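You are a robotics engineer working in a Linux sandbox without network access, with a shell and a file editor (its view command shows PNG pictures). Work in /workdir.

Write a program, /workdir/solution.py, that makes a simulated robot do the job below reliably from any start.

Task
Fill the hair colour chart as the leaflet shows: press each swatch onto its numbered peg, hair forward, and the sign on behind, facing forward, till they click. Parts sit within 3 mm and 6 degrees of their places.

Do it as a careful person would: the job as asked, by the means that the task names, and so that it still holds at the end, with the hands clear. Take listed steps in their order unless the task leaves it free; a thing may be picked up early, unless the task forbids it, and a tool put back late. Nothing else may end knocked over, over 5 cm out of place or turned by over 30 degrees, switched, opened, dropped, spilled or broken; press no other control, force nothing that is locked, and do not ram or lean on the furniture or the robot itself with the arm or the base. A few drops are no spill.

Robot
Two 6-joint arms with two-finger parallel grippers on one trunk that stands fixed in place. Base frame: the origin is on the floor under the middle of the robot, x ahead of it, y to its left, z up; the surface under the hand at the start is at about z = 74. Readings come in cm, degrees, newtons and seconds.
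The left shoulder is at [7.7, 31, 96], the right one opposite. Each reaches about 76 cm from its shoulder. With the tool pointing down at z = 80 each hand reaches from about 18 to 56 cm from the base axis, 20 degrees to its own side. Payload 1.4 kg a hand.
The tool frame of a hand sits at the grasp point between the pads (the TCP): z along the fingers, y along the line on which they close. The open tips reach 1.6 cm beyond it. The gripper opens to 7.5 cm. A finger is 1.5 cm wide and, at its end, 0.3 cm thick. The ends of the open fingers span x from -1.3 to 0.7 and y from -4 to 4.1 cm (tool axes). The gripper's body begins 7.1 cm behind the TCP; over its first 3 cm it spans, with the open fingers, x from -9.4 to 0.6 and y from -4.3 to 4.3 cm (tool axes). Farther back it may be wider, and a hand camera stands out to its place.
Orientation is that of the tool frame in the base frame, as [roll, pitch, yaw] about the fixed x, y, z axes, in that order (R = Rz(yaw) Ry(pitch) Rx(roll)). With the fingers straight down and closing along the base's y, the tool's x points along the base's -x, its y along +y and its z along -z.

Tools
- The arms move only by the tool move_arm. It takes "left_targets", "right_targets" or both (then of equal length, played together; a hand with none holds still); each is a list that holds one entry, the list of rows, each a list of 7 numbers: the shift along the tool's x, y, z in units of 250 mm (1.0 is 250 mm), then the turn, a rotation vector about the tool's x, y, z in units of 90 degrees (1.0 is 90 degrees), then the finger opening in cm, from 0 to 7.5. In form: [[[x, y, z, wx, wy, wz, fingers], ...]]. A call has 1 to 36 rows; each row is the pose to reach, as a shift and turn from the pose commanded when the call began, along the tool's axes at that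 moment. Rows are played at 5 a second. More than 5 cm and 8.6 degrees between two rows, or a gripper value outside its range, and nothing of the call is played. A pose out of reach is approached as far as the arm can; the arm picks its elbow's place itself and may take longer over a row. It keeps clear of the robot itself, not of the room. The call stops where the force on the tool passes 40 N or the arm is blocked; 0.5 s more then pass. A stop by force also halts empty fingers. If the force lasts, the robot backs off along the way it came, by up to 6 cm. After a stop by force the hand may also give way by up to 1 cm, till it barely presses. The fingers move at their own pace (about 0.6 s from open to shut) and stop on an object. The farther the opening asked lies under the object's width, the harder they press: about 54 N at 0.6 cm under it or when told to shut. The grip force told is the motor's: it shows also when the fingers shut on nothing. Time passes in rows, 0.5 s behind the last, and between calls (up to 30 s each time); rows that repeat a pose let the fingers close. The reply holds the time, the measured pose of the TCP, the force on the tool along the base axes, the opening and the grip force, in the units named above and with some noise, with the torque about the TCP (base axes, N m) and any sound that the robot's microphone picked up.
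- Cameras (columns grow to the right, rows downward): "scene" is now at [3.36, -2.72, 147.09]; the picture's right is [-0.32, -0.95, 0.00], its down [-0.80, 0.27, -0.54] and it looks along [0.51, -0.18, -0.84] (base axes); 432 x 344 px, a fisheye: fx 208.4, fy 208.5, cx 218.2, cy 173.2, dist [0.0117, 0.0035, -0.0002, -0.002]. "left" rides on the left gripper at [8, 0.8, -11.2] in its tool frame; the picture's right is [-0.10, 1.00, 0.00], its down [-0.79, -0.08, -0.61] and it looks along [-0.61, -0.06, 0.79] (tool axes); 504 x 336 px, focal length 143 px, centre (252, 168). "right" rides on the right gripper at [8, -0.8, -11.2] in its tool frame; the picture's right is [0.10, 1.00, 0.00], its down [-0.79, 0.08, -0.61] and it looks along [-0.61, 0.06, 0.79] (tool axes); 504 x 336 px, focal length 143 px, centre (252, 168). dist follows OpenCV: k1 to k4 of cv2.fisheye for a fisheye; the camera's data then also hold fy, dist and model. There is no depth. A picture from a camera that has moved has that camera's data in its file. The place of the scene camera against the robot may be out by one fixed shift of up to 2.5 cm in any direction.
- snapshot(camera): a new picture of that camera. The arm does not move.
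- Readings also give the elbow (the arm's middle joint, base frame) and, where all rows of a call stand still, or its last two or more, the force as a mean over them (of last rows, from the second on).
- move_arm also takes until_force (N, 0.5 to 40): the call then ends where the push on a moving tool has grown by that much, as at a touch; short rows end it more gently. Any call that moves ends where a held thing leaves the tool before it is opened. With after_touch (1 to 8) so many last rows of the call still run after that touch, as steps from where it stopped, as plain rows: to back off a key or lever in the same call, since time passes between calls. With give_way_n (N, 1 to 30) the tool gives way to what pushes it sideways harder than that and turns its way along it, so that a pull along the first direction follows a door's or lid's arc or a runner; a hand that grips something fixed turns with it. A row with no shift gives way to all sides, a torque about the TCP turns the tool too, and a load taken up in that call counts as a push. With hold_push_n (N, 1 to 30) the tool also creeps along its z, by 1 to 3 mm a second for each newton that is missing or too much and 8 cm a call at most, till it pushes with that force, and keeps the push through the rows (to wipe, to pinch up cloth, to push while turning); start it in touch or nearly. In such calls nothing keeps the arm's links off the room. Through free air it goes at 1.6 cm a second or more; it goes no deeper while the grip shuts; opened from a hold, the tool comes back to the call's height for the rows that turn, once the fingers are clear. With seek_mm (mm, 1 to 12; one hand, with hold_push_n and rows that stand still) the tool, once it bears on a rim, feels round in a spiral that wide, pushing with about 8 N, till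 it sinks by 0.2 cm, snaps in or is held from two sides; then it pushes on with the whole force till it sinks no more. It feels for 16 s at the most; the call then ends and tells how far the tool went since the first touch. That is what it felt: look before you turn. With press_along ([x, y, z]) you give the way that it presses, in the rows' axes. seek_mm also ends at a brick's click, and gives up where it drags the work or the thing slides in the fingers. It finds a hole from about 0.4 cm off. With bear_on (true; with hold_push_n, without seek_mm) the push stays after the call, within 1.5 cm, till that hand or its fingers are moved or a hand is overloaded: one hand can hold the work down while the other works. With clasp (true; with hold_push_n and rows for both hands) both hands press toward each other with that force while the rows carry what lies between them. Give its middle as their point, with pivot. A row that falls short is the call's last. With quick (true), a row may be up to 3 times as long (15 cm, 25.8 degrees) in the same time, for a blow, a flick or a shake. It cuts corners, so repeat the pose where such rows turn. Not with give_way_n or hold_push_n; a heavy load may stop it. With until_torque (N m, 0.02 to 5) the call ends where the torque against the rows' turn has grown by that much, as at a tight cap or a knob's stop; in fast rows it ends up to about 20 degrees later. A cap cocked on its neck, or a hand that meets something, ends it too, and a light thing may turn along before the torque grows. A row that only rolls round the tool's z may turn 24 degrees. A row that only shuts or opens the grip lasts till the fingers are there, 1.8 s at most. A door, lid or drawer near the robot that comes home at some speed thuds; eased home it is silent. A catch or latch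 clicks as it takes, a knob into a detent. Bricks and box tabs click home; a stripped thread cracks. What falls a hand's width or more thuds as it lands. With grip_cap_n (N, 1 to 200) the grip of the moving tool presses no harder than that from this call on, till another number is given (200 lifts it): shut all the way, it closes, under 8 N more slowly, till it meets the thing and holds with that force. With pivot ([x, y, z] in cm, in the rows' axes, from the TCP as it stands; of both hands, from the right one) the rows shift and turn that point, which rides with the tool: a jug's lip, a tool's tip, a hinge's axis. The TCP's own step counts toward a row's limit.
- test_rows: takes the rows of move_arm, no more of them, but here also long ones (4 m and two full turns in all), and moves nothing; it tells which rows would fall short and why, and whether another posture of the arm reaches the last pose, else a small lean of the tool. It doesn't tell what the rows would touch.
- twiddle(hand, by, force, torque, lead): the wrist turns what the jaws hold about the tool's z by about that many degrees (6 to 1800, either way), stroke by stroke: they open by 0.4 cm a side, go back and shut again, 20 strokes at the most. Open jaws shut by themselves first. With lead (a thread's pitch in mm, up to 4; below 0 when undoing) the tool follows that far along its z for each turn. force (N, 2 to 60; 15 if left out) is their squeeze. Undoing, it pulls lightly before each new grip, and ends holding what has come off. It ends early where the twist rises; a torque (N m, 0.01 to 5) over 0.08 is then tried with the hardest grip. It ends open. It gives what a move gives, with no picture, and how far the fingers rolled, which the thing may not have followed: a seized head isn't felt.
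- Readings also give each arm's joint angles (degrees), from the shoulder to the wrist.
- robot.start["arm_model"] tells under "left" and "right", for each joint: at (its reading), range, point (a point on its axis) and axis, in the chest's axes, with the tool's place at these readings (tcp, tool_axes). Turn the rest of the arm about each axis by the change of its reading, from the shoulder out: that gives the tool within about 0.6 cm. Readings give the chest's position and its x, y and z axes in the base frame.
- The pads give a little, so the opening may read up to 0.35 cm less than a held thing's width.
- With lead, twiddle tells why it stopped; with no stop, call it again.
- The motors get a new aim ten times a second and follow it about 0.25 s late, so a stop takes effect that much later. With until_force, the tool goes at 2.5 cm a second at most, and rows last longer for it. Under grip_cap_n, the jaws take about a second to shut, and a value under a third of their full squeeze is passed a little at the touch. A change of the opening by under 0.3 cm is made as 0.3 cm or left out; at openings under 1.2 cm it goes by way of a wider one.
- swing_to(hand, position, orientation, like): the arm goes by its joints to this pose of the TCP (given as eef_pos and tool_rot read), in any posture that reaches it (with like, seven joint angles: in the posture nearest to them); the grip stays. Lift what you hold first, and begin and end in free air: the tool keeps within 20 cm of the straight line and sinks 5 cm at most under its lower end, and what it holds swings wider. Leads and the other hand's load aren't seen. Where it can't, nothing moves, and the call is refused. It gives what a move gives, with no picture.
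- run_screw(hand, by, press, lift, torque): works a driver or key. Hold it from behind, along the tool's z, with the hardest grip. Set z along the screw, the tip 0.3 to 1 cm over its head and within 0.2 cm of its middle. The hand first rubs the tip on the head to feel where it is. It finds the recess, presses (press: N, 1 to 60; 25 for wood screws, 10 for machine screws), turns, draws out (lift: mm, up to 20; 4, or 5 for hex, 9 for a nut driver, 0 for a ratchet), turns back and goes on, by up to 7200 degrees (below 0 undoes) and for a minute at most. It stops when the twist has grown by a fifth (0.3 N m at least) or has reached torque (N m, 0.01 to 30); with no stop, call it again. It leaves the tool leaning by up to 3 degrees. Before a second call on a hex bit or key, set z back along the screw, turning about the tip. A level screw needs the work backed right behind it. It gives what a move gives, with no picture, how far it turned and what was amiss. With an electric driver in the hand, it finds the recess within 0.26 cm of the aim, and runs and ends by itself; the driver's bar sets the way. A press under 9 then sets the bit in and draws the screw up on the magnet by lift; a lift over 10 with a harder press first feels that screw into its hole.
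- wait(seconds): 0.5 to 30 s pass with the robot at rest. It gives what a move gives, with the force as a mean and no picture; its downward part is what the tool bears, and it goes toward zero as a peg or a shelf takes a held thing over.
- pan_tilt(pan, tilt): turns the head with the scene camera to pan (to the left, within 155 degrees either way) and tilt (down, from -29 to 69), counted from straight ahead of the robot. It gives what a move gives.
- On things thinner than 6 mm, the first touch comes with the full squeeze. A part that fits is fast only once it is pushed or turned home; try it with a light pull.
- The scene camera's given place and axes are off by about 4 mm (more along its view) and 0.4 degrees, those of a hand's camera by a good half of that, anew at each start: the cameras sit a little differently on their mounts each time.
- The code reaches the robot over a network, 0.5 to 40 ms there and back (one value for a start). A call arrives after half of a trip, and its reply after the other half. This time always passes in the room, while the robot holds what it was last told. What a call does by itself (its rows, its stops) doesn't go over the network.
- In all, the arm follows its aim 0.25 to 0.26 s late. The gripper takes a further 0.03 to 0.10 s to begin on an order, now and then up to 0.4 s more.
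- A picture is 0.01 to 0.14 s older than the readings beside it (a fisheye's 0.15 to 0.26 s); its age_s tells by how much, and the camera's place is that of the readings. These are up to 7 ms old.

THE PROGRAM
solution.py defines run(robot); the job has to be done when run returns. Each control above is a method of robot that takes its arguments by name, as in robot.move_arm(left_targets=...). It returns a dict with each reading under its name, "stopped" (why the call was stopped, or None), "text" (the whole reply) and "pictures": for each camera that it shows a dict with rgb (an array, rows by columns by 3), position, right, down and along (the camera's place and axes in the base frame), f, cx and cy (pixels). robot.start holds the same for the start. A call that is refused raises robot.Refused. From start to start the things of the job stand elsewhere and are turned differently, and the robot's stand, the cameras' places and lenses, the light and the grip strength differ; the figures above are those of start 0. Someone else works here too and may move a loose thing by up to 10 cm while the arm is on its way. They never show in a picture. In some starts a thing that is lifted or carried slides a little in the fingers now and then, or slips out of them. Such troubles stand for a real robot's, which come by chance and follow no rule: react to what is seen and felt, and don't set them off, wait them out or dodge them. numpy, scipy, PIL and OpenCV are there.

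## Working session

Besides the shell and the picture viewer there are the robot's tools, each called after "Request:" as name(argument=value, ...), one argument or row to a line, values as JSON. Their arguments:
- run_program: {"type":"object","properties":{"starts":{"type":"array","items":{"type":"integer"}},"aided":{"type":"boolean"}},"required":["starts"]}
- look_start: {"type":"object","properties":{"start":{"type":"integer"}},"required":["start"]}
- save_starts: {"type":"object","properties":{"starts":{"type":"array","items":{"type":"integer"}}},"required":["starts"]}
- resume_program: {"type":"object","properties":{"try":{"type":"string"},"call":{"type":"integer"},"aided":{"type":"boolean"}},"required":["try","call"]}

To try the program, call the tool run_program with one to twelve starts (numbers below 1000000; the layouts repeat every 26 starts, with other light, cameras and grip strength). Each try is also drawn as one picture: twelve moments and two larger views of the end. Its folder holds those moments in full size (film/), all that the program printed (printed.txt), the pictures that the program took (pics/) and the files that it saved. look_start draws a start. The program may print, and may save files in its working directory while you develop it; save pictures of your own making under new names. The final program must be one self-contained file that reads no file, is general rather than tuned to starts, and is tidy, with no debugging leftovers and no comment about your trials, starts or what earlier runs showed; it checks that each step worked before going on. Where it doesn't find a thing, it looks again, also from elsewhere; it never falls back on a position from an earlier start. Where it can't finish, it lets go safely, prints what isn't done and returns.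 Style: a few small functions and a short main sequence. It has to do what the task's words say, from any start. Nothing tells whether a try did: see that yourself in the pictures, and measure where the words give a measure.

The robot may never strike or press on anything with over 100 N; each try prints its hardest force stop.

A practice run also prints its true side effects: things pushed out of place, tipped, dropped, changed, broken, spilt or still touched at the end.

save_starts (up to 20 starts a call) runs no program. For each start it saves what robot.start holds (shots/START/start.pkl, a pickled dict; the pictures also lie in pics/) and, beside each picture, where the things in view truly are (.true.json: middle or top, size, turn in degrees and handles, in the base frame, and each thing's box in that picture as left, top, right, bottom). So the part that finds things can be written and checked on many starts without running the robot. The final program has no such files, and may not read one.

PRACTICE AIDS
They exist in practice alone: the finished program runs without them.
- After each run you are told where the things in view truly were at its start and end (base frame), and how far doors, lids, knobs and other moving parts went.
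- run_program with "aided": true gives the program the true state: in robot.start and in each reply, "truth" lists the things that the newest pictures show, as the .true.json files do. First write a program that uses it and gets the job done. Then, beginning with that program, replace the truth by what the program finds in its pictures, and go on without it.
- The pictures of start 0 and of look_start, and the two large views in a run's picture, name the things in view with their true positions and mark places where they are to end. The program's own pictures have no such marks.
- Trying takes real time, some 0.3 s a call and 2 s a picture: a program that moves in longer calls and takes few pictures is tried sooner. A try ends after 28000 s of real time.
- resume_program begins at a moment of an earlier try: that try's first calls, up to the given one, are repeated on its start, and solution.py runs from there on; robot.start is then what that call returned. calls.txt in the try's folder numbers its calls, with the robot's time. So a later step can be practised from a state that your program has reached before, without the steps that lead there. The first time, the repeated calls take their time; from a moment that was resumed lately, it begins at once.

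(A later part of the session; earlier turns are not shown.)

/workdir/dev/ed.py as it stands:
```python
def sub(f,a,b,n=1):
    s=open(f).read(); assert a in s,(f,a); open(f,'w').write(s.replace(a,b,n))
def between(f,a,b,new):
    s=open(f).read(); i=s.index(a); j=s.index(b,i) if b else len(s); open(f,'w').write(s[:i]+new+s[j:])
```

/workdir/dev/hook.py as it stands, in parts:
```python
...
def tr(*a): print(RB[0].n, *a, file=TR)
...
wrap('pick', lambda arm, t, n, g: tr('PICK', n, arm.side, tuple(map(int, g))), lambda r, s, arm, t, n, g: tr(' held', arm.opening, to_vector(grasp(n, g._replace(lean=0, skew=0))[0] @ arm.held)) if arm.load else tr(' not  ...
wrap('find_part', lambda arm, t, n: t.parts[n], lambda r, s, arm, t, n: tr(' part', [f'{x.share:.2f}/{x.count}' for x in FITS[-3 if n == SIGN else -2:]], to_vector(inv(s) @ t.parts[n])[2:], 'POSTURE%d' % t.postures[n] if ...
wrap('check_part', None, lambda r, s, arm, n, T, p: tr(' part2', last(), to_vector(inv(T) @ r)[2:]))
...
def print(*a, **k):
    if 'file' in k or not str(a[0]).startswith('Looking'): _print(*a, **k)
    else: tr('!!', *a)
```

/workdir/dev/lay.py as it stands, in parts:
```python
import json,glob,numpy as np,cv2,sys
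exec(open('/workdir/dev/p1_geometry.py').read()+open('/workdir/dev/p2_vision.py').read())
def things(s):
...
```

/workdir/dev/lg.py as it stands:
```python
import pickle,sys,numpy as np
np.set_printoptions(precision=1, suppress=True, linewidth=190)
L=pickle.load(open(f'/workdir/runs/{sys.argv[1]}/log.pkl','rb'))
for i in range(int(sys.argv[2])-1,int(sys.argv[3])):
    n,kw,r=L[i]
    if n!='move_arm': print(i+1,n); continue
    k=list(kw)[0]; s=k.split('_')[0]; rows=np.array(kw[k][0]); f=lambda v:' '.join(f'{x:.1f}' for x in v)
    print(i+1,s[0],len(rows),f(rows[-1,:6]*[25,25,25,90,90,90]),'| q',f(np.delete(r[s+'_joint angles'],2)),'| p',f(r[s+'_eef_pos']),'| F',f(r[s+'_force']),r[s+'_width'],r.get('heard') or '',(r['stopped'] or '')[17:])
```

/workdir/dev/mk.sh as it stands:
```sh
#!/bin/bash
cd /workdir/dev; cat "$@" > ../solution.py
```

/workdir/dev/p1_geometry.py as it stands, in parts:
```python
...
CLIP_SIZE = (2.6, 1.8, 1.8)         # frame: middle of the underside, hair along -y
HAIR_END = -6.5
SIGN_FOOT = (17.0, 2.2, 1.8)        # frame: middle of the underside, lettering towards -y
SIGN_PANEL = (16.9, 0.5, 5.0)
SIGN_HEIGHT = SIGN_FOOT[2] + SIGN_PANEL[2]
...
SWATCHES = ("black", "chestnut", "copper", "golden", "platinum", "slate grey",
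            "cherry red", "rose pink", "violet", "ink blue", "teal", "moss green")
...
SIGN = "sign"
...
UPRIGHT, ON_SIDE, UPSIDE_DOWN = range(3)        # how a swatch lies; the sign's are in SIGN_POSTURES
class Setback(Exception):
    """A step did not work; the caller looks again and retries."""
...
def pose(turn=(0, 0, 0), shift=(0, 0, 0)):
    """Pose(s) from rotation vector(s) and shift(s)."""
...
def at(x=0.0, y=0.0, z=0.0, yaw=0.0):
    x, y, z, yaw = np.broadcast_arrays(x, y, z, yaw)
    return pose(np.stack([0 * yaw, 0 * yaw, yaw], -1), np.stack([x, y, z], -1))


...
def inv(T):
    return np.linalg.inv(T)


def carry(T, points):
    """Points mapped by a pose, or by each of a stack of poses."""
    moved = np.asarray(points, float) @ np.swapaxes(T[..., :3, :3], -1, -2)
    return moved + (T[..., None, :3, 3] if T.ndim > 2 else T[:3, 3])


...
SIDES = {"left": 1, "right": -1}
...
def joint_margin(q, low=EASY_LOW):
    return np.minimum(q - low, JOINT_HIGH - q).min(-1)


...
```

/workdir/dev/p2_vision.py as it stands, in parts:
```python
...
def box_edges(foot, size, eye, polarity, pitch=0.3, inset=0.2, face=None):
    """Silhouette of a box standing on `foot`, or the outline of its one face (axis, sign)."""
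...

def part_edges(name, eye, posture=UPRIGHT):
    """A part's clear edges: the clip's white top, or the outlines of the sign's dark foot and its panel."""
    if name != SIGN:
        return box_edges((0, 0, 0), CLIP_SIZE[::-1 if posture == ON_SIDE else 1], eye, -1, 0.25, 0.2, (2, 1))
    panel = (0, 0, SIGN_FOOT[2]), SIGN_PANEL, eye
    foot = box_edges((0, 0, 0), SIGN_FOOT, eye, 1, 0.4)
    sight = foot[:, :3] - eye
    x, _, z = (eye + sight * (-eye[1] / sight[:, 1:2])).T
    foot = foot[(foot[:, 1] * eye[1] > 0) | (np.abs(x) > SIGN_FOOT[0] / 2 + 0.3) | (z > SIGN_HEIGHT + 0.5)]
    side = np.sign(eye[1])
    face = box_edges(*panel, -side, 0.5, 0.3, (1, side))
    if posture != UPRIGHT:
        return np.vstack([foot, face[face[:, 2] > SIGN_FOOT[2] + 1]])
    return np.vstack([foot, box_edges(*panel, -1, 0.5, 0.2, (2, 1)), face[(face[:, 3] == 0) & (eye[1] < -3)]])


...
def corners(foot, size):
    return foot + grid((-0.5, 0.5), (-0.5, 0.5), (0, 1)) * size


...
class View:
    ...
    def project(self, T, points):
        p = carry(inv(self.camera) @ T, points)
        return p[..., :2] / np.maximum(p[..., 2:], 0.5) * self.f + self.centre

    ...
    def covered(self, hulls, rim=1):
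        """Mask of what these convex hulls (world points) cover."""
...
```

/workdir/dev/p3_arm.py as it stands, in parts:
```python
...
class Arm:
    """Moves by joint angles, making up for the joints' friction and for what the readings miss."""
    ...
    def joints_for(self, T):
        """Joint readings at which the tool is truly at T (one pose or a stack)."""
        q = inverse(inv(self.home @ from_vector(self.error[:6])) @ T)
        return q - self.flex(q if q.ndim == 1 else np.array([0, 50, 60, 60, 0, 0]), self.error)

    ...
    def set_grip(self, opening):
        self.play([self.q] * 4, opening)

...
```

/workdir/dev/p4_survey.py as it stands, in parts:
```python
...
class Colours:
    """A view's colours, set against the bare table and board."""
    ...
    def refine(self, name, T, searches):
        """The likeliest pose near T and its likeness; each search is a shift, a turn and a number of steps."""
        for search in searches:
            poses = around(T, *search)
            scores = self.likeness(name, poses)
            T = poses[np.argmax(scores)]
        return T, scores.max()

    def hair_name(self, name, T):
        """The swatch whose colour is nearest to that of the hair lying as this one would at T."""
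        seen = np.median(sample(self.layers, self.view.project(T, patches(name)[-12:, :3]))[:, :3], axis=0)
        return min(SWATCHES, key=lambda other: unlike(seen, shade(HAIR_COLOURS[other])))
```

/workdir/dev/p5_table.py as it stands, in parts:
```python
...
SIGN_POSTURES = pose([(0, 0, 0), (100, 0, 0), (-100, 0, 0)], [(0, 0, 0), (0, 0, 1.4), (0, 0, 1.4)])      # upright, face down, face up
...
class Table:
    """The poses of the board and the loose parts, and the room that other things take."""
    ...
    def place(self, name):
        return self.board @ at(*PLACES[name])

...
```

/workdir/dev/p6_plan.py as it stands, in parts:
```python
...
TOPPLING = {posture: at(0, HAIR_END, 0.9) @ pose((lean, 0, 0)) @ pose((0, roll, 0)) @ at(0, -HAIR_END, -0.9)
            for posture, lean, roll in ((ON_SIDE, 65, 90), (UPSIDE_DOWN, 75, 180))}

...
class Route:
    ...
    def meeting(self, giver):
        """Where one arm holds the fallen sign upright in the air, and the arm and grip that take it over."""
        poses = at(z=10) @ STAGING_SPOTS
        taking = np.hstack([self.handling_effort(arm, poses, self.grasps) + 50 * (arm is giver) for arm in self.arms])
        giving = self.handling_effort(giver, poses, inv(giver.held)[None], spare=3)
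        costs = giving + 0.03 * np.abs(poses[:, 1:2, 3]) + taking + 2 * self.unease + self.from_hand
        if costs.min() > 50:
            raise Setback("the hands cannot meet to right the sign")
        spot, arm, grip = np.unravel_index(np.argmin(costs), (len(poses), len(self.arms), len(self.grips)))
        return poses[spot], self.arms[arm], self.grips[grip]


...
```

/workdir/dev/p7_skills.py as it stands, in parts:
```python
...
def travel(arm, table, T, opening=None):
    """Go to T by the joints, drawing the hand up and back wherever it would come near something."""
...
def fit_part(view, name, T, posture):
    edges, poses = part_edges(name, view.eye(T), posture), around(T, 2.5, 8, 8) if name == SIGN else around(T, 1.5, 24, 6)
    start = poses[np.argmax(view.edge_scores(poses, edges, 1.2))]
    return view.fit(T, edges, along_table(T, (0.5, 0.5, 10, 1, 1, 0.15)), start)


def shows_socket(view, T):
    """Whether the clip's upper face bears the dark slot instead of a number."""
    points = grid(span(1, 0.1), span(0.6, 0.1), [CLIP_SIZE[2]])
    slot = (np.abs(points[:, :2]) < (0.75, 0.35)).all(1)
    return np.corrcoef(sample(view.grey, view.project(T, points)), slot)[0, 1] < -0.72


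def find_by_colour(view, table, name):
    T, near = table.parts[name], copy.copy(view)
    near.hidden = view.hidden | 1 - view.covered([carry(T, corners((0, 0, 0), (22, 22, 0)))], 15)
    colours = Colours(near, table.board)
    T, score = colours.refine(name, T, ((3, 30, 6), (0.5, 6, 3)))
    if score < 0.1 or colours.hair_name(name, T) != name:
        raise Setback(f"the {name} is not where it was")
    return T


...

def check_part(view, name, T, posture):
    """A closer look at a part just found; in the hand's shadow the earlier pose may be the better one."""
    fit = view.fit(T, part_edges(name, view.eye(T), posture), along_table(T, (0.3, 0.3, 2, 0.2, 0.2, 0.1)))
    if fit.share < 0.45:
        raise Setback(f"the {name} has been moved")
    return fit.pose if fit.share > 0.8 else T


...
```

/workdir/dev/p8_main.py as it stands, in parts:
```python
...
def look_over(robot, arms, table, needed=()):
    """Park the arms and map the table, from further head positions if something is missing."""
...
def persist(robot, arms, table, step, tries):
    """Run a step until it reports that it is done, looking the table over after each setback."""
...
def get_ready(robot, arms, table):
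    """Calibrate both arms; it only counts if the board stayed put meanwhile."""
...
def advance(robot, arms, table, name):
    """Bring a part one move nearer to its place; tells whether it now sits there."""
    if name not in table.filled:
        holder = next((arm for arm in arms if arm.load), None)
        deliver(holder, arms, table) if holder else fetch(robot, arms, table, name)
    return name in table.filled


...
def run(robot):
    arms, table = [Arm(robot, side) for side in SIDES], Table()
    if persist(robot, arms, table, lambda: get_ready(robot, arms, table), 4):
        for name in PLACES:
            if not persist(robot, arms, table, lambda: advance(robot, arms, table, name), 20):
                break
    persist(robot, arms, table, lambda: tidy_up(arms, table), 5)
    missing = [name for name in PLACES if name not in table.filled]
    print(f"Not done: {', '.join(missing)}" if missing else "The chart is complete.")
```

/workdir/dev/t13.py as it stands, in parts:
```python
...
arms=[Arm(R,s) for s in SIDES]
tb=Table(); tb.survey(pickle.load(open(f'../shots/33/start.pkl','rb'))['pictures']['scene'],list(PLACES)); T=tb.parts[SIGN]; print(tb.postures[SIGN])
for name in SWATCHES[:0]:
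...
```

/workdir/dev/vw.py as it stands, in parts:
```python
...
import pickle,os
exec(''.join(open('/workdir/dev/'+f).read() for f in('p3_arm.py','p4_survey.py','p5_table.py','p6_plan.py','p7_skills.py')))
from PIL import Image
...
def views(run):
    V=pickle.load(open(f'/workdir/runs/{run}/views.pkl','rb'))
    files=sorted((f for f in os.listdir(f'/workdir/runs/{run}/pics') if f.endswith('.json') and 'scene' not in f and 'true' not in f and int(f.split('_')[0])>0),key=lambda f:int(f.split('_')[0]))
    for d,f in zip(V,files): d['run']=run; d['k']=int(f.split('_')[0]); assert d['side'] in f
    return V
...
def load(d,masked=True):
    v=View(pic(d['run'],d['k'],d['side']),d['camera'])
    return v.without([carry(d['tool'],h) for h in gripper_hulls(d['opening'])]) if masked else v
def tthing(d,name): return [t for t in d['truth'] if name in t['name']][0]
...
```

```bash
cd /workdir/runs; for d in 018_* 019_* 020_* 023_* 025_* 026_*; do n=$(grep -cE "not in the hand|left the|slipped|SLID" $d/trace.txt); [ $n -gt 0 ] && { echo "== $d $n"; grep -E "!!.*(not in the hand|left the|slipped|leav)|SLID" $d/trace.txt | cut -c1-170 | head -6; }; done
```

```text
== 018_start2 4
227 !! Looking again: the right arm was stopped: stopped in row 3 (right hand): the held thing left the tool; the commanded pose is now the measured one
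731  load share 0.47/32 [-0. -0.  0.  0.  0.  0.] 0.39 SLID
== 018_start4 1
690  load share 0.98/51 [-0.  0. -0.  0.  0.  0.] 2.52 SLID
== 018_start5 3
138  load share 0.97/419 [ 0. -0.  0.  0.  0.  0.] 2.54 SLID
638  load share 1.00/105 [ 0. -0.  0.  0. -0.  0.] 2.54 SLID
754  load share 1.00/51 [-0. -0.  0.  0. -0.  0.] 2.51 SLID
== 019_start1 5
598  load share 0.96/95 [ 0.09 -0.28 -0.07 -0.02  0.01 -0.  ] 0.45 SLID
630  load share 0.96/95 [-0.05 -0.86 -0.04 -0.04 -0.   -0.02] 0.45 SLID
674  load share 1.00/98 [ 0.01 -0.79  0.01  0.    0.   -0.01] 0.45 SLID
706  load share 0.95/94 [ 0.02 -0.54 -0.09 -0.03  0.   -0.01] 0.45 SLID
738  load share 0.95/95 [ 0.02 -0.61 -0.04 -0.03  0.   -0.01] 0.45 SLID
== 019_start2 4
579  load share 0.85/61 [ 0.21  0.16  0.01 -0.01  0.01 -0.  ] 0.42 SLID
603 !! Looking again: the left arm was stopped: stopped in row 3 (left hand): the held thing left the tool; the commanded pose is now the measured one
== 019_start3 5
334 !! Looking again: the right arm was stopped: stopped in row 3 (right hand): the held thing left the tool; the commanded pose is now the measured one
731  load share 0.90/175 [ 0. -0.  0.  0.  0.  0.] 2.5 SLID
820  load share 0.80/103 [-0.  0.  0. -0.  0.  0.] 2.5 SLID
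== 019_start5 4
565  load share 0.97/114 [ 0.  0.  0. -0.  0.  0.] 2.54 SLID
632 !! Looking again: the right arm was stopped: stopped in row 3 (right hand): the held thing left the tool; the commanded pose is now the measured one
== 020_start3 4
146 !! Looking again: the right arm was stopped: stopped in row 22 (right hand): the held thing left the tool; the commanded pose is now the measured one
375  load share 0.96/234 [ 0. -0.  0.  0. -0.  0.] 2.5 SLID
== 023_start10 1
182  load share 1.00/30 [-0.  0. -0.  0.  0.  0.] 2.52 SLID
== 023_start9 3
722 !! Looking again: the right arm was stopped: stopped in row 22 (right hand): the held thing left the tool; the commanded pose is now the measured one
== 026_start33 1
239  load share 0.59/41 [ 0. -0. -0.  0.  0.  0.] 0.44 SLID
```

```bash
cd /workdir/runs; for a in 018_start2:227 019_start2:603 019_start3:334 019_start5:632 020_start3:146 023_start9:722; do r=${a%:*}; n=${a#*:}; echo "== $r"; (cd ../dev; python3 lg.py $r $((n-1)) $n | cut -c1-130); grep -A7 -E "^$n !!" $r/trace.txt | cut -c1-200 | grep -v match; done
```

```text
== 018_start2
226 snapshot
227 r 3 -2.1 0.3 -3.6 -0.2 -0.9 -0.0 | q 3.6 24.5 121.3 10.3 91.6 10.1 | p 43.4 -27.3 79.4 | F -0.6 0.7 -0.7 0.0  (right hand): th
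227 !! Looking again: the right arm was stopped: stopped in row 3 (right hand): the held thing left the tool; the commanded pose is now the measured one
234 survey [45.92  2.16] -89 missing [] off ['platinum']
234 PICK golden right (0, 0, 25, 0, 0)
237  part share 1.00/30 [-1.96  0.12 -0.15  0.06]
240  part share 1.00/30 [ 1.1   0.    0.1  -0.04]
247  held 2.55 [ 0.02  0.    0.   -0.    0.04  0.03]
247 SEAT golden
== 019_start2
602 snapshot
603 l 3 -2.7 -0.2 -3.4 0.2 -0.8 0.0 | q 10.7 27.6 107.1 10.8 95.9 11.1 | p 51.3 22.3 84.2 | F -0.4 -0.3 -1.1 0.0  (left hand): the
603 !! Looking again: the left arm was stopped: stopped in row 3 (left hand): the held thing left the tool; the commanded pose is now the measured one
610 survey [44.71  2.46] -89 missing [] off []
610 PICK sign left (-2, 0, 30, 0, 0)
613  part share 0.99/168 [-2.32 -0.11  0.64 -0.27]
616  part2 share 0.91/153 [-0.1   0.04 -0.    0.02]
622  held 0.45 [-0.   -0.14  0.    0.12 -0.    0.05]
622 SEAT sign
625  load share 0.90/56 [ 0.05  0.36 -0.19  0.   -0.06  0.  ] 0.45 
== 019_start3
333 snapshot
334 r 3 -2.3 0.1 -3.8 -0.4 -0.9 0.2 | q -5.6 45.0 85.2 25.1 101.7 23.6 | p 55.2 -36.5 79.9 | F 0.0 0.2 -0.3 0.0  (right hand): the
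334 !! Looking again: the right arm was stopped: stopped in row 3 (right hand): the held thing left the tool; the commanded pose is now the measured one
341 survey [41.71  3.18] -6 missing [] off []
341 PICK slate grey right (0, 180, 25, 0, 0)
344  part share 1.00/30 [-2.47 -0.29  0.48  0.21]
347  part2 share 1.00/30 [ 0.86  0.04  0.05 -0.04]
354  held 2.52 [-0.13  0.    0.   -0.   -0.02  0.1 ]
354 STAGE slate grey [33. 21.] 150
362 PICK slate grey left (0, 0, -5, 0, 0)
== 019_start5
631 snapshot
632 r 3 -0.5 0.1 -4.1 -0.3 -0.8 -0.1 | q 24.1 32.5 95.4 48.5 90.8 22.1 | p 38.8 -13.8 83.7 | F 0.4 0.8 -0.8 0.0  (right hand): the
632 !! Looking again: the right arm was stopped: stopped in row 3 (right hand): the held thing left the tool; the commanded pose is now the measured one
639 survey [40.56  1.11] 173 missing [] off []
639 PICK sign right (0, 180, 0, 0, 0)
642  part share 0.96/148 [-0.25  0.41  0.14 -0.03]
645  part2 share 0.85/131 [-0.06 -0.01  0.06 -0.07]
651  held 0.43 [ 0.    0.31 -0.    0.02  0.    0.05]
651 SEAT sign
654  load share 0.97/76 [-0.17 -0.06 -0.05 -0.05 -0.03 -0.04] 0.43 
== 020_start3
145 r 3 -0.8 0.1 -4.1 -0.4 -0.8 -0.0 | q 27.6 34.5 101.9 37.8 93.4 27.6 | p 38.1 -12.0 79.8 | F -0.7 0.0 -2.2 2.55  
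146 r 22 8.9 22.0 -1.7 -8.4 0.7 -83.3 | q 61.3 54.2 62.6 56.9 89.3 -21.6 | p 29.6 10.1 81.4 | F 0.2 0.2 0.5 0.0   (right hand): th
146 !! Looking again: the right arm was stopped: stopped in row 22 (right hand): the held thing left the tool; the commanded pose is now the measured one
154 survey [41.95  3.1 ] -7 missing [] off []
154 PICK black left (0, 180, 5, 0, 0)
158  part share 0.67/20 [13.65 -0.15 -0.43 -0.01]
161  part2 share 0.80/24 [ 0. -0. -0. -0.]
171  held 2.55 [-0.03 -0.   -0.    0.   -0.02 -0.06]
171 SEAT black
== 023_start9
721 snapshot
722 r 32 13.7 27.7 16.2 -2.1 -3.5 -135.3 | q 13.0 18.4 119.4 42.3 88.7 -47.2 | p 34.1 -26.4 82.9 | F 0.7 -0.4 1.0 0.0   (right han
722 !! Looking again: the right arm was stopped: stopped in row 22 (right hand): the held thing left the tool; the commanded pose is now the measured one
729 survey [42.59 -4.56] -11 missing [] off ['rose pink']
```

```bash
cd /workdir/dev; python3 - <<'E'
from ed import *
sub('p2_vision.py','''    if name != SIGN:
        return box_edges((0, 0, 0), CLIP_SIZE[::-1 if posture == ON_SIDE else 1], eye, -1, 0.25, 0.2, (2, 1))
''','''    if name != SIGN:
        edges = box_edges((0, 0, 0), CLIP_SIZE[::-1 if posture == ON_SIDE else 1], eye, -1, 0.25, 0.2, (2, 1))
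        droop = at(y=-0.9) @ pose((HAIR_DROOP * (posture == UPSIDE_DOWN), 0, 0)) @ at(y=0.9)
        return np.c_[carry(droop, edges[:, :3]), edges[:, 3:]]
''')
sub('p1_geometry.py','''HAIR_END = -6.5
''','''HAIR_END = -6.5
HAIR_DROOP = 10                     # upside down, a swatch tips onto its hair by this angle
''')
sub('p6_plan.py','(UPSIDE_DOWN, 75, 180))}','(UPSIDE_DOWN, 70 + HAIR_DROOP, 180))}')
sub('p6_plan.py','''        costs = giving + 0.03 * np.abs(poses[:, 1:2, 3]) + taking + 2 * self.unease + self.from_hand
''','''        crossing = 1 + SIDES[giver.side] * (poses @ inv(giver.held))[:, 1:2, 2]        # it should point away from its own side
        costs = giving + 2 * crossing + 0.03 * np.abs(poses[:, 1:2, 3]) + taking + 2 * self.unease + self.from_hand
''')
f='p7_skills.py'
between(f,'def find_by_colour','def check_part','''def find_swatch(view, table, name):
    """Posture and fit of a loose swatch: its colours tell roughly where it is, its clip's edges exactly."""
    T, near = table.parts[name], copy.copy(view)
    near.hidden = view.hidden | 1 - view.covered([carry(T, corners((0, 0, 0), (22, 22, 0)))], 15)
    colours = Colours(near, table.board)
    T, score = colours.refine(name, T, ((3, 30, 6), (0.5, 6, 3)))
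    flat, on_side = (fit_part(view, name, T, posture) for posture in (UPRIGHT, ON_SIDE))
    if score > 0.1 and shows_socket(view, flat.pose):
        return UPSIDE_DOWN, fit_part(view, name, T, UPSIDE_DOWN)
    if score > 0.1 and on_side.share > flat.share + 0.1:
        return ON_SIDE, on_side
    if score > 0.1 and colours.hair_name(name, T) == name:
        return UPRIGHT, flat
    raise Setback(f"the {name} is not where it was")


def find_sign(view, table):
    guesses = table.parts[SIGN] @ inv(SIGN_POSTURES[table.postures[SIGN]]) @ SIGN_POSTURES
    fits = [(posture, fit_part(view, SIGN, T, posture)) for posture, T in enumerate(guesses)]
    return max(fits, key=lambda option: option[1].share + 0.1 * (option[0] == UPRIGHT))


def find_part(view, table, name):
    """Search the hand camera's view for a loose part near where it was last seen; the table's entries follow."""
    posture, fit = find_sign(view, table) if name == SIGN else find_swatch(view, table, name)
    if fit.share < 0.65:
        raise Setback(f"the {name} is not lying as expected")
    table.parts[name], table.postures[name] = fit.pose, posture


''')
E
sed -i 's/^tb=Table(); tb.survey/tb=Table(); tb.survey/' t13.py; python3 t13.py | awk 'NR%3==0'
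cat > t15.py <<'E'
from vw import *
import glob,collections
for f in sorted(glob.glob(f'/workdir/runs/{sys.argv[1]}/views.pkl')):
    run=f.split('/')[3]; prev=None
    for d in views(run):
        first = d['by']=='find_part' or (d['by']=='pick' and not d['load'] and d['name'] and d['tool'][2,3]-d['parts'][d['name']][2,3]>7.3)
        if first and d['name']!=SIGN:
            n=d['name']; t=tthing(d,n)
            if t['tilt']<3 and t['centre'][2]<75.2 and d['n']%5: continue
            tb=Table(); tb.board=d['board']; tb.parts=dict(d['parts'])
            try: p,fit=find_swatch(load(d),tb,n); r=f'{p} {fit.share:.2f}'
            except Setback as e: r=str(e); p=-1
            if p or t['tilt']>3 or fit.share<.8: print(run,d['n'],n,r,'| tilt',t['tilt'],t['centre'][2])
E
python3 t15.py '02[356]_*'
```

```text
left -6 0 -25 [51. -9.] 30 [-29.  68.  90. -69.  56. -90.] (0, 0, 15) [25. 49. 51. 64. -1. -5.]
left -6 180 -25 [ 51. -21.] -30 [-38.  66.  94. -71.  57.  90.] (0, 0, 15) [12. 39. 68. 61. 10. 41.]
left 0 0 -25 [48. -3.] 30 [-18.  66.  95. -72.  67. -90.] (0, 0, 15) [33. 50. 50. 65.  1.  3.]
left 0 180 -25 [ 51. -12.] -30 [-29.  67.  91. -69.  66.  90.] (0, 0, 15) [22. 48. 53. 69. 12. 51.]
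left 6 0 -25 [45. -6.] 30 [-17.  68.  88. -67.  68. -90.] (0, 0, 15) [32. 37. 71. 56.  0.  2.]
left 6 180 -25 [45. -9.] -30 [-29.  66.  93. -71.  66.  90.] (0, 0, 15) [29. 36. 72. 62. 13. 58.]
right -6 0 -25 [45.  9.] -150 [ 29.  66.  93. -71. -66. -90.] (0, 180, 15) [-29.  36.  72.  62. -13. -58.]
right -6 180 -25 [45.  6.] 150 [ 17.  68.  88. -67. -68.  90.] (0, 180, 15) [-32.  37.  71.  56.  -0.  -2.]
right 0 0 -25 [51. 12.] -150 [ 29.  67.  91. -69. -66. -90.] (0, 180, 15) [-22.  48.  53.  69. -12. -51.]
right 0 180 -25 [48.  3.] 150 [ 18.  66.  95. -72. -67.  90.] (0, 180, 15) [-33.  50.  50.  65.  -1.  -3.]
right 6 0 -25 [51. 21.] -150 [ 38.  66.  94. -71. -57. -90.] (0, 180, 15) [-12.  39.  68.  61. -10. -41.]
right 6 180 -25 [51.  9.] 150 [ 29.  68.  90. -69. -56.  90.] (0, 180, 15) [-25.  49.  51.  64.   1.   5.]
023_start9 449 rose pink the rose pink is not where it was | tilt 170 74.5
023_start9 460 rose pink 2 1.00 | tilt 170 74.5
023_start9 508 rose pink 2 1.00 | tilt 170 74.5
023_start9 564 rose pink 2 1.00 | tilt 170 74.5
023_start9 618 rose pink 2 1.00 | tilt 170 74.5
023_start9 671 rose pink 2 1.00 | tilt 170 74.5
025_start4 235 copper 1 1.00 | tilt 90 75.4
025_start4 258 copper 2 0.70 | tilt 170 74.5
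025_start4 281 copper 2 1.00 | tilt 170 74.5
025_start4 305 copper 2 1.00 | tilt 170 74.5
025_start4 328 copper 2 1.00 | tilt 170 74.5
025_start4 352 copper 2 1.00 | tilt 170 74.5
025_start4 385 copper 2 1.00 | tilt 170 74.5
026_start1 144 black 2 1.00 | tilt 170 74.5
026_start1 147 black 2 1.00 | tilt 170 74.5
026_start1 165 black 0 0.70 | tilt 170 74.5
026_start1 169 black 2 1.00 | tilt 170 74.5
026_start1 173 black 2 1.00 | tilt 170 74.5
026_start1 196 black 2 1.00 | tilt 170 74.5
026_start1 200 black 2 1.00 | tilt 170 74.5
026_start1 306 slate grey 1 1.00 | tilt 90 75.4
026_start1 310 slate grey 1 1.00 | tilt 90 75.4
026_start1 401 golden 2 1.00 | tilt 170 74.5
026_start1 404 golden 2 1.00 | tilt 170 74.5
026_start1 414 golden 2 1.00 | tilt 170 74.5
026_start1 424 golden 2 1.00 | tilt 170 74.5
026_start1 434 golden 2 1.00 | tilt 170 74.5
026_start1 444 golden 2 1.00 | tilt 170 74.5
026_start1 454 golden 2 1.00 | tilt 170 74.5
026_start1 464 golden 2 1.00 | tilt 170 74.5
026_start1 474 golden 2 1.00 | tilt 170 74.5
026_start1 484 golden 2 1.00 | tilt 170 74.5
026_start1 494 golden 2 1.00 | tilt 170 74.5
026_start1 504 golden 2 1.00 | tilt 170 74.5
026_start1 514 golden 2 1.00 | tilt 170 74.5
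026_start1 524 golden 2 1.00 | tilt 170 74.5
026_start1 534 golden 2 1.00 | tilt 170 74.5
026_start1 544 golden 2 1.00 | tilt 170 74.5
026_start1 554 golden 2 1.00 | tilt 170 74.5
```

```bash
cd /workdir/dev; python3 - <<'E'
from ed import *
sub('p2_vision.py','''        droop = at(y=-0.9) @ pose((HAIR_DROOP * (posture == UPSIDE_DOWN), 0, 0)) @ at(y=0.9)
        return np.c_[carry(droop, edges[:, :3]), edges[:, 3:]]
''','''        return np.c_[drooped(edges[:, :3]), edges[:, 3:]] if posture == UPSIDE_DOWN else edges
''')
sub('p2_vision.py','''def part_edges(''','''def drooped(points):
    return carry(at(y=-0.9) @ pose((HAIR_DROOP, 0, 0)) @ at(y=0.9), points)


def part_edges(''')
f='p7_skills.py'
sub(f,'view.project(T, points)), slot)','view.project(T, drooped(points))), slot)')
between(f,'    flat, on_side = (fit_part','    raise Setback(f"the {name} is not where it was")','''    fits = [fit_part(view, name, T, posture) for posture in (UPRIGHT, ON_SIDE, UPSIDE_DOWN)]
    if shows_socket(view, fits[UPSIDE_DOWN].pose):
        return UPSIDE_DOWN, fits[UPSIDE_DOWN]
    if score > 0.1 and fits[ON_SIDE].share > fits[UPRIGHT].share + 0.1:
        return ON_SIDE, fits[ON_SIDE]
    if score > 0.1 and colours.hair_name(name, T) == name:
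        return UPRIGHT, fits[UPRIGHT]
''')
sub('p8_main.py','advance(robot, arms, table, name), 20)','advance(robot, arms, table, name), 30)')
sub('hook.py',"FITS[-3 if n == SIGN else -2:]","FITS[-3:]")
E
python3 t15.py '02[0356]_*' | grep -v "2 1.00"
cat > ex11.py <<'E'
def run(robot):
    arms, table = [Arm(robot, side) for side in SIDES], Table()
    persist(robot, arms, table, lambda: get_ready(robot, arms, table), 4)
    for name in SWATCHES:
        SAB.add(name)
        persist(robot, arms, table, lambda: advance(robot, arms, table, name), 12)
    look_over(robot, arms, table)
SAB = set(); _seat = seat; RNG = np.random.default_rng(int(time.time()) if 'time' in globals() else None)
def seat(arm, table):
    if arm.load in SAB:
        SAB.discard(arm.load)
        for _ in range(200):
            T = at(*RNG.uniform((-9, -9, 3.5, -40), (9, 9, 7, 40)))
            T = table.place(arm.load) @ T @ inv(arm.held)
            if joint_margin(arm.joints_for(T)) > 3 and (np.abs(carry(inv(table.board), T[:3, 3])[:2]) < (16, 12)).all(): break
        travel(arm, table, T); arm.set_grip(4.5); tr('SABOTAGE', arm.load, carry(inv(table.board), T[:3, 3]))
        raise Setback('dropped')
    _seat(arm, table)
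E
./mk.sh p[1-8]_*.py ex11.py hook.py
```

```text
020_start3 158 black 0 0.67 | tilt 14 76.7
023_start9 449 rose pink the rose pink is not where it was | tilt 170 74.5
025_start4 235 copper 1 1.00 | tilt 90 75.4
025_start4 258 copper 0 1.00 | tilt 170 74.5
026_start1 306 slate grey 1 1.00 | tilt 90 75.4
026_start1 310 slate grey 1 1.00 | tilt 90 75.4
```

Request:
run_program(
  starts=[18,19],
  aided=true,
)

```text
start 18: the program ran to its end; ended at 2045 s after 1233 calls; force stops 0; side effects: none; picture: runs/027_start18/film.png
truly, at the start (base frame, cm): colour chart board middle [41.8, -10.9, 75.1], turned -175.0 degrees; rose pink hair swatch middle [39.0, 6.0, 74.9], turned -74.0 degrees; copper hair swatch middle [44.5, 15.7, 74.9], turned -63.0 degrees; teal hair swatch middle [37.4, 27.2, 74.9], turned -87.0 degrees; platinum hair swatch middle [59.6, 8.4, 74.9], turned 115.0 degrees; cherry red hair swatch middle [59.3, 15.5, 74.9], turned -82.0 degrees; black hair swatch middle [54.7, 24.7, 74.9], turned -164.0 degrees; moss green hair swatch middle [44.5, -31.6, 74.9], turned -72.0 degrees; golden hair swatch middle [46.7, -37.6, 74.9], turned -99.0 degrees; violet hair swatch middle [48.1, -48.6, 74.9], turned 22.0 degrees; chestnut hair swatch middle [60.0, -32.3, 74.9], turned 102.0 degrees; ink blue hair swatch middle [60.5, -39.1, 74.9], turned -83.0 degrees; slate grey hair swatch middle [68.5, -45.8, 74.9], turned 93.0 degrees; hair colour sign middle [70.1, -23.7, 77.4], turned -86.0 degrees
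truly, at the end (base frame, cm): colour chart board middle [39.2, -12.2, 75.1], turned -173.0 degrees; rose pink hair swatch middle [45.7, -4.9, 76.3], turned -174.0 degrees; copper hair swatch middle [42.0, -14.9, 76.3], turned -172.0 degrees; teal hair swatch middle [31.1, -6.8, 76.3], turned -173.0 degrees; platinum hair swatch middle [32.3, -16.1, 76.3], turned -172.0 degrees; cherry red hair swatch middle [50.5, -4.3, 76.3], turned -173.0 degrees; black hair swatch middle [51.8, -13.6, 76.3], turned -173.0 degrees; moss green hair swatch middle [26.3, -7.4, 76.3], turned -174.0 degrees; golden hair swatch middle [37.2, -15.5, 76.3], turned -173.0 degrees; violet hair swatch middle [39.6, -12.7, 76.8], turned 176.0 degrees; chestnut hair swatch middle [46.9, -14.2, 76.3], turned -173.0 degrees; ink blue hair swatch middle [35.9, -6.2, 76.3], turned -172.0 degrees; slate grey hair swatch middle [19.2, -4.3, 74.5], turned -8.0 degrees; hair colour sign middle [70.1, -23.7, 77.4], turned -86.0 degrees

start 19: the program ran to its end; ended at 2951 s after 1590 calls; force stops 1, the hardest at 40 N; side effects: none; picture: runs/027_start19/film.png
truly, at the start (base frame, cm): colour chart board middle [39.1, -1.0, 75.1], turned 172.0 degrees; rose pink hair swatch middle [43.7, 20.9, 74.9], turned -37.0 degrees; copper hair swatch middle [46.7, 27.9, 74.9], turned -90.0 degrees; teal hair swatch middle [36.0, 29.0, 74.9], turned -79.0 degrees; platinum hair swatch middle [52.8, 20.0, 74.9], turned -106.0 degrees; cherry red hair swatch middle [56.5, 26.2, 74.9], turned -88.0 degrees; black hair swatch middle [47.7, 34.9, 74.9], turned 138.0 degrees; moss green hair swatch middle [45.5, -20.3, 74.9], turned -112.0 degrees; golden hair swatch middle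 [34.0, -22.2, 74.9], turned -75.0 degrees; violet hair swatch middle [48.6, -35.5, 74.9], turned 177.0 degrees; chestnut hair swatch middle [56.6, -21.6, 74.9], turned -103.0 degrees; ink blue hair swatch middle [64.2, -29.9, 74.9], turned 85.0 degrees; slate grey hair swatch middle [57.9, -36.8, 74.9], turned -75.0 degrees; hair colour sign middle [70.5, -17.9, 77.4], turned -121.0 degrees
truly, at the end (base frame, cm): colour chart board middle [38.0, 1.9, 75.1], turned 171.0 degrees; rose pink hair swatch middle [46.3, 7.1, 76.3], turned 171.0 degrees; copper hair swatch middle [40.0, -1.4, 76.3], turned 171.0 degrees; teal hair swatch middle [40.0, 8.6, 76.3], turned 160.0 degrees; platinum hair swatch middle [29.3, 7.5, 76.3], turned -165.0 degrees; cherry red hair swatch middle [57.5, 6.9, 74.9], turned -155.0 degrees; black hair swatch middle [49.7, -2.9, 76.3], turned 171.0 degrees; moss green hair swatch middle [32.0, -16.8, 74.9], turned 30.0 degrees; golden hair swatch middle [34.9, 21.4, 74.9], turned 150.0 degrees; violet hair swatch middle [42.3, 1.3, 76.7], turned -143.0 degrees; chestnut hair swatch middle [50.7, 1.9, 76.3], turned 89.0 degrees; ink blue hair swatch middle [45.2, 5.4, 78.1], turned 168.0 degrees; slate grey hair swatch middle [27.8, -3.0, 76.3], turned -174.0 degrees; hair colour sign middle [70.5, -17.9, 77.4], turned -121.0 degrees
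```

```bash
cd /workdir; for s in 18 19; do echo "== $s"; grep -E "SABOT|ROLL|!!|PRESS|STAGE|survey| part " runs/027_start$s/trace.txt | grep -v "Looking again: dropped" | sed -E 's/survey \[[^]]*\] -?[0-9]+/sv/; s/Looking again: //; s/; the commanded.*//; s/\[ *-?[0-9.]+ +-?[0-9.]+ +-?[0-9.]+ +-?[0-9.]+ +-?[0-9.]+ +-?[0-9.]+ *\]//' | awk '{k=$0; sub(/^[0-9]+ /,"",k); if (!(k in seen)) {seen[k]=1; print}}' | cut -c1-150 | head -90; done
```

```text
== 18
7 sv missing [] tilted [] off ['slate grey']
85  part ['1.00/30', '1.00/24', '0.70/21'] [-8.26  0.19  0.03 -0.07]  
94 STAGE black [33.  9.] -30
106  part ['1.00/30', '1.00/24', '1.00/30'] [-0.33 -0.2  -0.17  0.17]  
117 SABOTAGE black [-4.2   4.44  8.79]
127  part ['0.93/28', '0.79/19', '0.97/29'] [ 6.8  -0.22 -0.47  0.03]  
149  PRESS 1 calls 3 
155  part ['1.00/30', '0.88/21', '0.70/21'] [-9.2  -0.06  0.31  0.28]  
166 SABOTAGE chestnut [-9.31  4.55  6.93]
176  part ['1.00/30', '0.83/20', '0.70/21'] [-0.18 -0.79  0.34  0.25]  
185 !! the fingers do not get to the chestnut
195  part ['1.00/28', '0.96/23', '0.82/23'] [ 1.39 -0.03  0.03  0.23]  
240 STAGE chestnut [ 51. -27.] 30
249  part ['1.00/30', '0.83/20', '0.70/21'] [ 1.23 -0.42 -0.07  0.25]  
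274  PRESS 1 calls 4 
281  part ['1.00/30', '0.96/23', '1.00/30'] [ 4.53 -0.12 -0.04  0.  ]  
290 STAGE copper [33.  3.] -150
301  part ['1.00/30', '0.88/21', '0.70/21'] [ 0.18 -0.02 -0.14  0.23]  
314 SABOTAGE copper [ 2.75 -0.53  8.01]
321 sv missing [] tilted [('copper', [35.0, -10.1, 75.9], 170)] off ['slate grey', 'copper']
324  part ['0.97/29', '0.75/18', '1.00/30'] [-5.42  0.49  0.06  0.12] POSTURE2 true[ 37.06  -8.18  75.   -47.  ] tilt 170
327  part ['0.93/28', '0.58/14', '0.80/24'] [ 0.95  0.1  -0.1  -0.16] POSTURE2 true[ 37.06  -8.18  75.   -47.  ] tilt 170
336 ROLL copper 2 [ 36. -36.  74.] 0 
349  part ['1.00/30', '0.92/22', '1.00/30'] [ 8.9   0.27 -0.03  0.16]  
352 !! the copper has been moved
362  part ['1.00/30', '0.88/21', '1.00/30'] [ 6.85  0.26 -0.18  0.19]  
390  part ['1.00/30', '0.79/19', '1.00/30'] [2.12 0.03 0.27 0.19]  
401 SABOTAGE golden [-0.67  8.94  6.42]
412  part ['1.00/30', '0.88/21', '0.70/21'] [-6.93 -0.43 -0.42  0.07]  
439  part ['1.00/30', '0.92/22', '0.70/21'] [2.38 0.17 0.67 0.1 ]  
451 SABOTAGE platinum [ 5.94 10.28  6.03]
458 sv missing [] tilted [('platin', [35.0, -19.1, 75.9], 170)] off ['slate grey', 'platinum']
489 sv missing [] tilted [('platin', [32.7, -13.6, 75.9], 170)] off ['slate grey', 'platinum']
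492  part ['1.00/30', '0.62/15', '1.00/30'] [25.56 -1.23 -0.41  0.03] POSTURE2 true[ 35.09 -12.11  75.   -58.  ] tilt 170
495  part ['1.00/30', '0.62/15', '1.00/30'] [ 0.8  -0.06  0.02  0.07] POSTURE2 true[ 35.09 -12.11  75.   -58.  ] tilt 170
504 STAGE platinum [ 33. -24.] 30
512  part ['0.70/21', '0.50/12', '1.00/30'] [-0.3  -0.1  -0.05  0.13] POSTURE2 true[  35.21  -28.54   73.6  -150.  ] tilt 170
522 ROLL platinum 2 [ 36. -36.  74.] 0 
536  part ['1.00/30', '0.96/23', '0.70/21'] [ 9.83  0.01 -0.05  0.11]  
564  part ['0.97/29', '0.96/23', '0.63/19'] [-17.75  -0.33   0.08   0.29]  
576 SABOTAGE slate grey [15.25  0.97  7.98]
584 sv missing ['slate grey'] tilted [('slate ', [19.4, -4.5, 74.5], 170)] off []
590 sv missing [] tilted [('slate ', [19.4, -4.5, 74.5], 170)] off ['slate grey']
590 !! no grasp brings the slate grey to its place
641  part ['1.00/30', '0.75/18', '0.70/21'] [-0.12 -0.16  0.43 -0.07]  
652 SABOTAGE cherry red [-5.82 -0.82  6.03]
662  part ['0.97/29', '0.75/18', '0.70/21'] [ 7.06 -0.66 -0.14  0.13]  
707 STAGE cherry red [42. 12.] 120
715  part ['1.00/30', '0.79/19', '0.70/21'] [-0.84 -0.37  0.03  0.26]  
745  part ['0.93/28', '0.83/20', '0.73/22'] [-0.32  0.16  0.04 -0.06]  
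756 SABOTAGE rose pink [ 1.37 -0.83  7.08]
763 sv missing [] tilted [('slate ', [19.4, -4.5, 74.5], 170)] off ['rose pink', 'slate grey']
766 !! the rose pink is not lying as expected
777  part ['0.90/27', '0.79/19', '0.60/18'] [ 3.3  -0.43  0.34  0.19]  
815  part ['1.00/30', '0.79/19', '0.70/21'] [ 2.95  0.   -0.3   0.24]  
830 SABOTAGE violet [2.26 2.54 5.76]
837 sv missing ['violet'] tilted [('violet', [39.7, -5.8, 76.8], 25), ('slate ', [19.4, -4.5, 74.5], 170)] off ['slate grey']
843 sv missing ['slate grey'] tilted [('violet', [39.7, -5.8, 76.8], 25), ('slate ', [19.4, -4.5, 74.5], 170)] off ['violet']
846 !! the violet is not lying as expected
853 sv missing ['slate grey', 'violet'] tilted [('violet', [39.7, -5.8, 76.8], 25), ('slate ', [19.4, -4.5, 74.5], 170)] off []
862 !! the head camera does not find violet
964  part ['1.00/30', '0.67/16', '0.87/26'] [-0.01  0.09  0.11  0.17]  
974 STAGE ink blue [36.  9.] -120
985  part ['1.00/30', '0.83/20', '0.97/29'] [-0.91  0.04  0.23 -0.06]  
996 SABOTAGE ink blue [ 1.49 -5.87  8.02]
1029 sv missing ['violet'] tilted [('violet', [39.6, -12.7, 76.8], 24), ('slate ', [19.4, -4.5, 74.5], 170)] off ['slate grey']
1032  part ['1.00/30', '0.79/19', '0.70/21'] [-6.17 -0.28  0.19  0.19]  
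1075  part ['1.00/30', '0.83/20', '1.00/30'] [-2.2  -0.1  -0.1  -0.03]  
1087 SABOTAGE teal [ 6.67 -8.1   6.78]
1097  part ['1.00/30', '0.83/20', '0.97/29'] [ 7.37 -0.49  0.31 -0.18]  
1121  PRESS 1 calls 5 
1130  part ['0.90/27', '0.79/19', '1.00/30'] [ 3.16  0.2  -0.04  0.25]  
1142 SABOTAGE moss green [ 8.23 -0.27  7.74]
1149 sv missing ['violet'] tilted [('violet', [39.6, -12.7, 76.8], 24), ('slate ', [19.2, -4.3, 74.5], 170)] off ['slate grey']
1152  part ['1.00/30', '0.75/18', '0.70/21'] [-6.45  0.04 -0.05  0.25]  
1192 STAGE moss green [27.  3.] 180
1204  part ['1.00/30', '0.88/21', '1.00/30'] [-2.58  0.14 -0.09 -0.03]  
1233 sv missing ['violet'] tilted [('violet', [39.6, -12.7, 76.8], 23), ('slate ', [19.2, -4.3, 74.5], 170)] off ['slate grey']
== 19
7 sv missing [] tilted [] off ['slate grey']
86  part ['1.00/30', '0.96/23', '0.70/21'] [ 9.73  0.2  -0.29  0.09]  
96 STAGE black [30. 15.] 150
107  part ['1.00/30', '0.92/22', '0.70/21'] [-1.22  0.2  -0.08  0.03]  
118 SABOTAGE black [-10.19   4.09   7.14]
125 sv missing [] tilted [] off ['slate grey', 'black']
128 !! the black is not lying as expected
135 sv missing [] tilted [] off ['black', 'slate grey']
148  part ['1.00/30', '0.83/20', '0.70/21'] [14.86 -1.24 -0.63 -0.01]  
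171  PRESS 1 calls 4 
176  part ['1.00/30', '0.96/23', '0.73/22'] [18.21  4.49 -1.08 -0.03]  
185 STAGE chestnut [ 54. -21.] 0
194  part ['1.00/30', '0.92/22', '0.93/28'] [-0.39 -0.03 -0.08 -0.07]  
206 SABOTAGE chestnut [-10.49   5.07   6.01]
213 sv missing [] tilted [('chestn', [52.3, -2.1, 76.7], 20)] off ['slate grey', 'chestnut']
241 sv missing [] tilted [('chestn', [51.3, 1.0, 76.6], 16)] off []
245  part ['0.80/24', '0.96/23', '0.60/18'] [20.91 -1.33  0.48 -0.09] POSTURE1 true[49.02  2.66 75.7  54.  ] tilt 16
250 !! the chestnut is not where it was
260  part ['0.73/22', '0.92/22', '0.47/14'] [18.59 -0.12  0.96 -0.15] POSTURE1 true[49.02  2.66 75.7  54.  ] tilt 16
266 !! the fingers missed the chestnut
273 sv missing ['chestnut'] tilted [('chestn', [51.1, 1.0, 76.7], 18)] off []
276 sv missing [] tilted [('chestn', [51.1, 1.0, 76.7], 18)] off []
309  part ['0.77/23', '0.88/21', '0.53/16'] [24.54  0.1   0.71 -0.15] POSTURE1 true[48.91  2.77 75.8  51.  ] tilt 18
322 sv missing [] tilted [('chestn', [51.6, 1.5, 76.5], 10)] off []
325  part ['1.00/30', '0.88/21', '0.93/28'] [ 3.99 -0.68  0.07  0.01]  
336 SABOTAGE copper [ 0.79 -2.85  6.53]
344 sv missing [] tilted [('chestn', [51.6, 1.5, 76.5], 10)] off ['copper']
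347  part ['1.00/30', '0.92/22', '0.90/27'] [19.08 -1.17 -0.37 -0.03]  
373  part ['1.00/30', '0.92/22', '1.00/30'] [ 0.33  0.05 -0.06 -0.06]  
382 STAGE golden [ 33. -15.] 30
385 !! the right arm was stopped: stopped in row 1 (right hand): the force on the tool passed its limit at 40 N (the readings are from after the stop)
393 sv missing ['golden'] tilted [('golden', [22.8, -44.9, 95.1], 5), ('chestn', [51.6, 1.5, 76.5], 10)] off []
403  part ['1.00/30', '0.92/22', '0.93/28'] [-2.6   0.11 -0.15 -0.03]  
415 SABOTAGE golden [ 0.2  11.83  7.61]
422 sv missing [] tilted [('golden', [35.6, -10.8, 75.3], 94), ('chestn', [51.6, 1.5, 76.5], 10)] off ['golden']
425  part ['0.80/24', '1.00/24', '0.53/16'] [3.18 0.21 0.53 0.1 ] POSTURE1 true[ 38.23  -9.79  74.4  -69.  ] tilt 94
428  part ['0.73/22', '0.96/23', '0.37/11'] [1.   0.   0.04 0.06] POSTURE1 true[ 38.23  -9.79  74.4  -69.  ] tilt 94
437 STAGE golden [ 33. -18.] 30
448  part ['0.73/22', '1.00/24', '0.47/14'] [ 0.39 -0.23  0.04  0.11] POSTURE1 true[ 37.17 -18.23  74.5  -61.  ] tilt 90
459 ROLL golden 1 [39. 36. 74.] 120 
460 !! the left arm was stopped: stopped in row 33 (left hand): the held thing left the tool
470  part ['1.00/30', '0.92/22', '0.70/21'] [ 8.97 -0.07  0.26  0.08]  
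473  part ['1.00/30', '0.92/22', '0.83/25'] [-0.01  0.03  0.04 -0.02]  
482 STAGE golden [33. 18.] 150
490  part ['1.00/30', '0.96/23', '0.90/27'] [-4.79  0.01  0.2   0.  ]  
501 SABOTAGE platinum [10.08 -1.48  8.53]
511 !! the platinum is not where it was
518 sv missing [] tilted [('chestn', [51.6, 1.5, 76.5], 10)] off ['platinum']
522  part ['0.40/12', '0.67/16', '0.47/14'] [18.09 -1.62 -0.35 -0.09] POSTURE1 true[  29.92    4.8    75.4  -163.  ] tilt 0
612  part ['1.00/30', '0.92/22', '0.70/21'] [-3.52 -0.79 -0.8  -0.  ]  
624 STAGE slate grey [ 27. -15.] 30
633  part ['1.00/30', '0.88/21', '1.00/30'] [-0.38 -0.14 -0.14 -0.05]  
645 SABOTAGE slate grey [9.51 8.41 6.44]
657  part ['0.27/8', '0.92/22', '0.73/22'] [-7.26 -0.89  0.31 -0.18] POSTURE1 true[  28.09   -5.8    75.4  -174.  ] tilt 0
660  part ['1.00/30', '0.88/21', '0.67/20'] [-1.78  0.35 -0.28  0.02]  
663 !! the slate grey is not lying as expected
699  part ['0.43/10', '0.88/21', '0.45/10'] [ 6.37 -0.41  0.22 -0.18] POSTURE1 true[  28.09   -5.8    75.4  -174.  ] tilt 0
702  part ['1.00/30', '0.92/22', '0.80/24'] [-6.48  0.41 -0.35  0.05]  
705  part ['0.45/9', '0.71/17', '0.41/9'] [-6.19  0.39  0.27 -0.17] POSTURE1 true[  28.09   -5.8    75.4  -174.  ] tilt 0
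711  part ['1.00/30', '0.75/18', '0.70/21'] [-1.49 -0.43  0.16  0.06]  
722 SABOTAGE cherry red [-4.67 -4.99  6.49]
733  part ['1.00/30', '0.79/19', '0.57/17'] [12.69 -1.1  -0.2  -0.01]  
781 STAGE cherry red [27. 18.] 180
792  part ['1.00/30', '0.75/18', '0.93/28'] [-1.76 -0.22 -0.03  0.  ]  
839 STAGE cherry red [51. 15.] 180
847  part ['1.00/30', '0.83/20', '1.00/30'] [-1.13  0.02 -0.04  0.05]  
901  part ['1.00/30', '0.83/20', '1.00/30'] [-0.92  0.04 -0.06  0.03]  
913 !! the left arm was stopped: stopped in row 7 (left hand): the held thing left the tool
920 sv missing [] tilted [] off ['platinum']
923  part ['1.00/30', '0.83/20', '0.90/27'] [ 4.05 -0.2   0.32  0.01]  
934 !! the left arm was stopped: stopped in row 24 (left hand): the held thing left the tool
941 sv missing [] tilted [] off ['rose pink', 'platinum']
944  part ['1.00/30', '0.79/19', '0.83/25'] [16.34 -1.33  0.08 -0.01]  
972  part ['1.00/30', '0.83/20', '0.70/21'] [-7.29 -0.06 -0.02 -0.02]  
983 SABOTAGE violet [-3.12  2.76  6.21]
990 sv missing ['violet'] tilted [('violet', [42.2, 1.2, 76.9], 13)] off []
996 sv missing [] tilted [('violet', [42.2, 1.2, 76.9], 13)] off ['slate grey', 'violet', 'chestnut']
999 !! the violet is not lying as expected
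1006 sv missing ['violet'] tilted [('violet', [42.2, 1.2, 76.9], 13)] off ['platinum']
1012 sv missing [] tilted [('violet', [42.2, 1.2, 76.9], 13)] off ['chestnut', 'violet']
1029 sv missing [] tilted [('violet', [42.2, 1.2, 76.9], 13)] off ['platinum', 'violet', 'chestnut']
1045 sv missing [] tilted [('violet', [42.2, 1.2, 76.9], 13)] off ['violet', 'platinum', 'chestnut']
1061 sv missing [] tilted [('violet', [42.2, 1.2, 76.9], 13)] off ['slate grey', 'chestnut', 'violet']
1141 sv missing [] tilted [('violet', [42.2, 1.2, 76.9], 13)] off ['violet', 'chestnut']
1155  part ['1.00/30', '0.75/18', '0.67/20'] [-8.37  0.15  0.13  0.13]  
1169 SABOTAGE ink blue [-6.15 -1.21  7.3 ]
1176 sv missing ['ink blue'] tilted [('violet', [42.2, 1.2, 76.9], 13)] off ['violet']
1185 !! the head camera does not find ink blue
1224 sv missing ['ink blue'] tilted [('violet', [42.2, 1.2, 76.9], 13)] off ['platinum', 'violet']
1299  part ['1.00/30', '0.83/20', '1.00/30'] [-4.24 -0.17 -0.02 -0.  ]  
```

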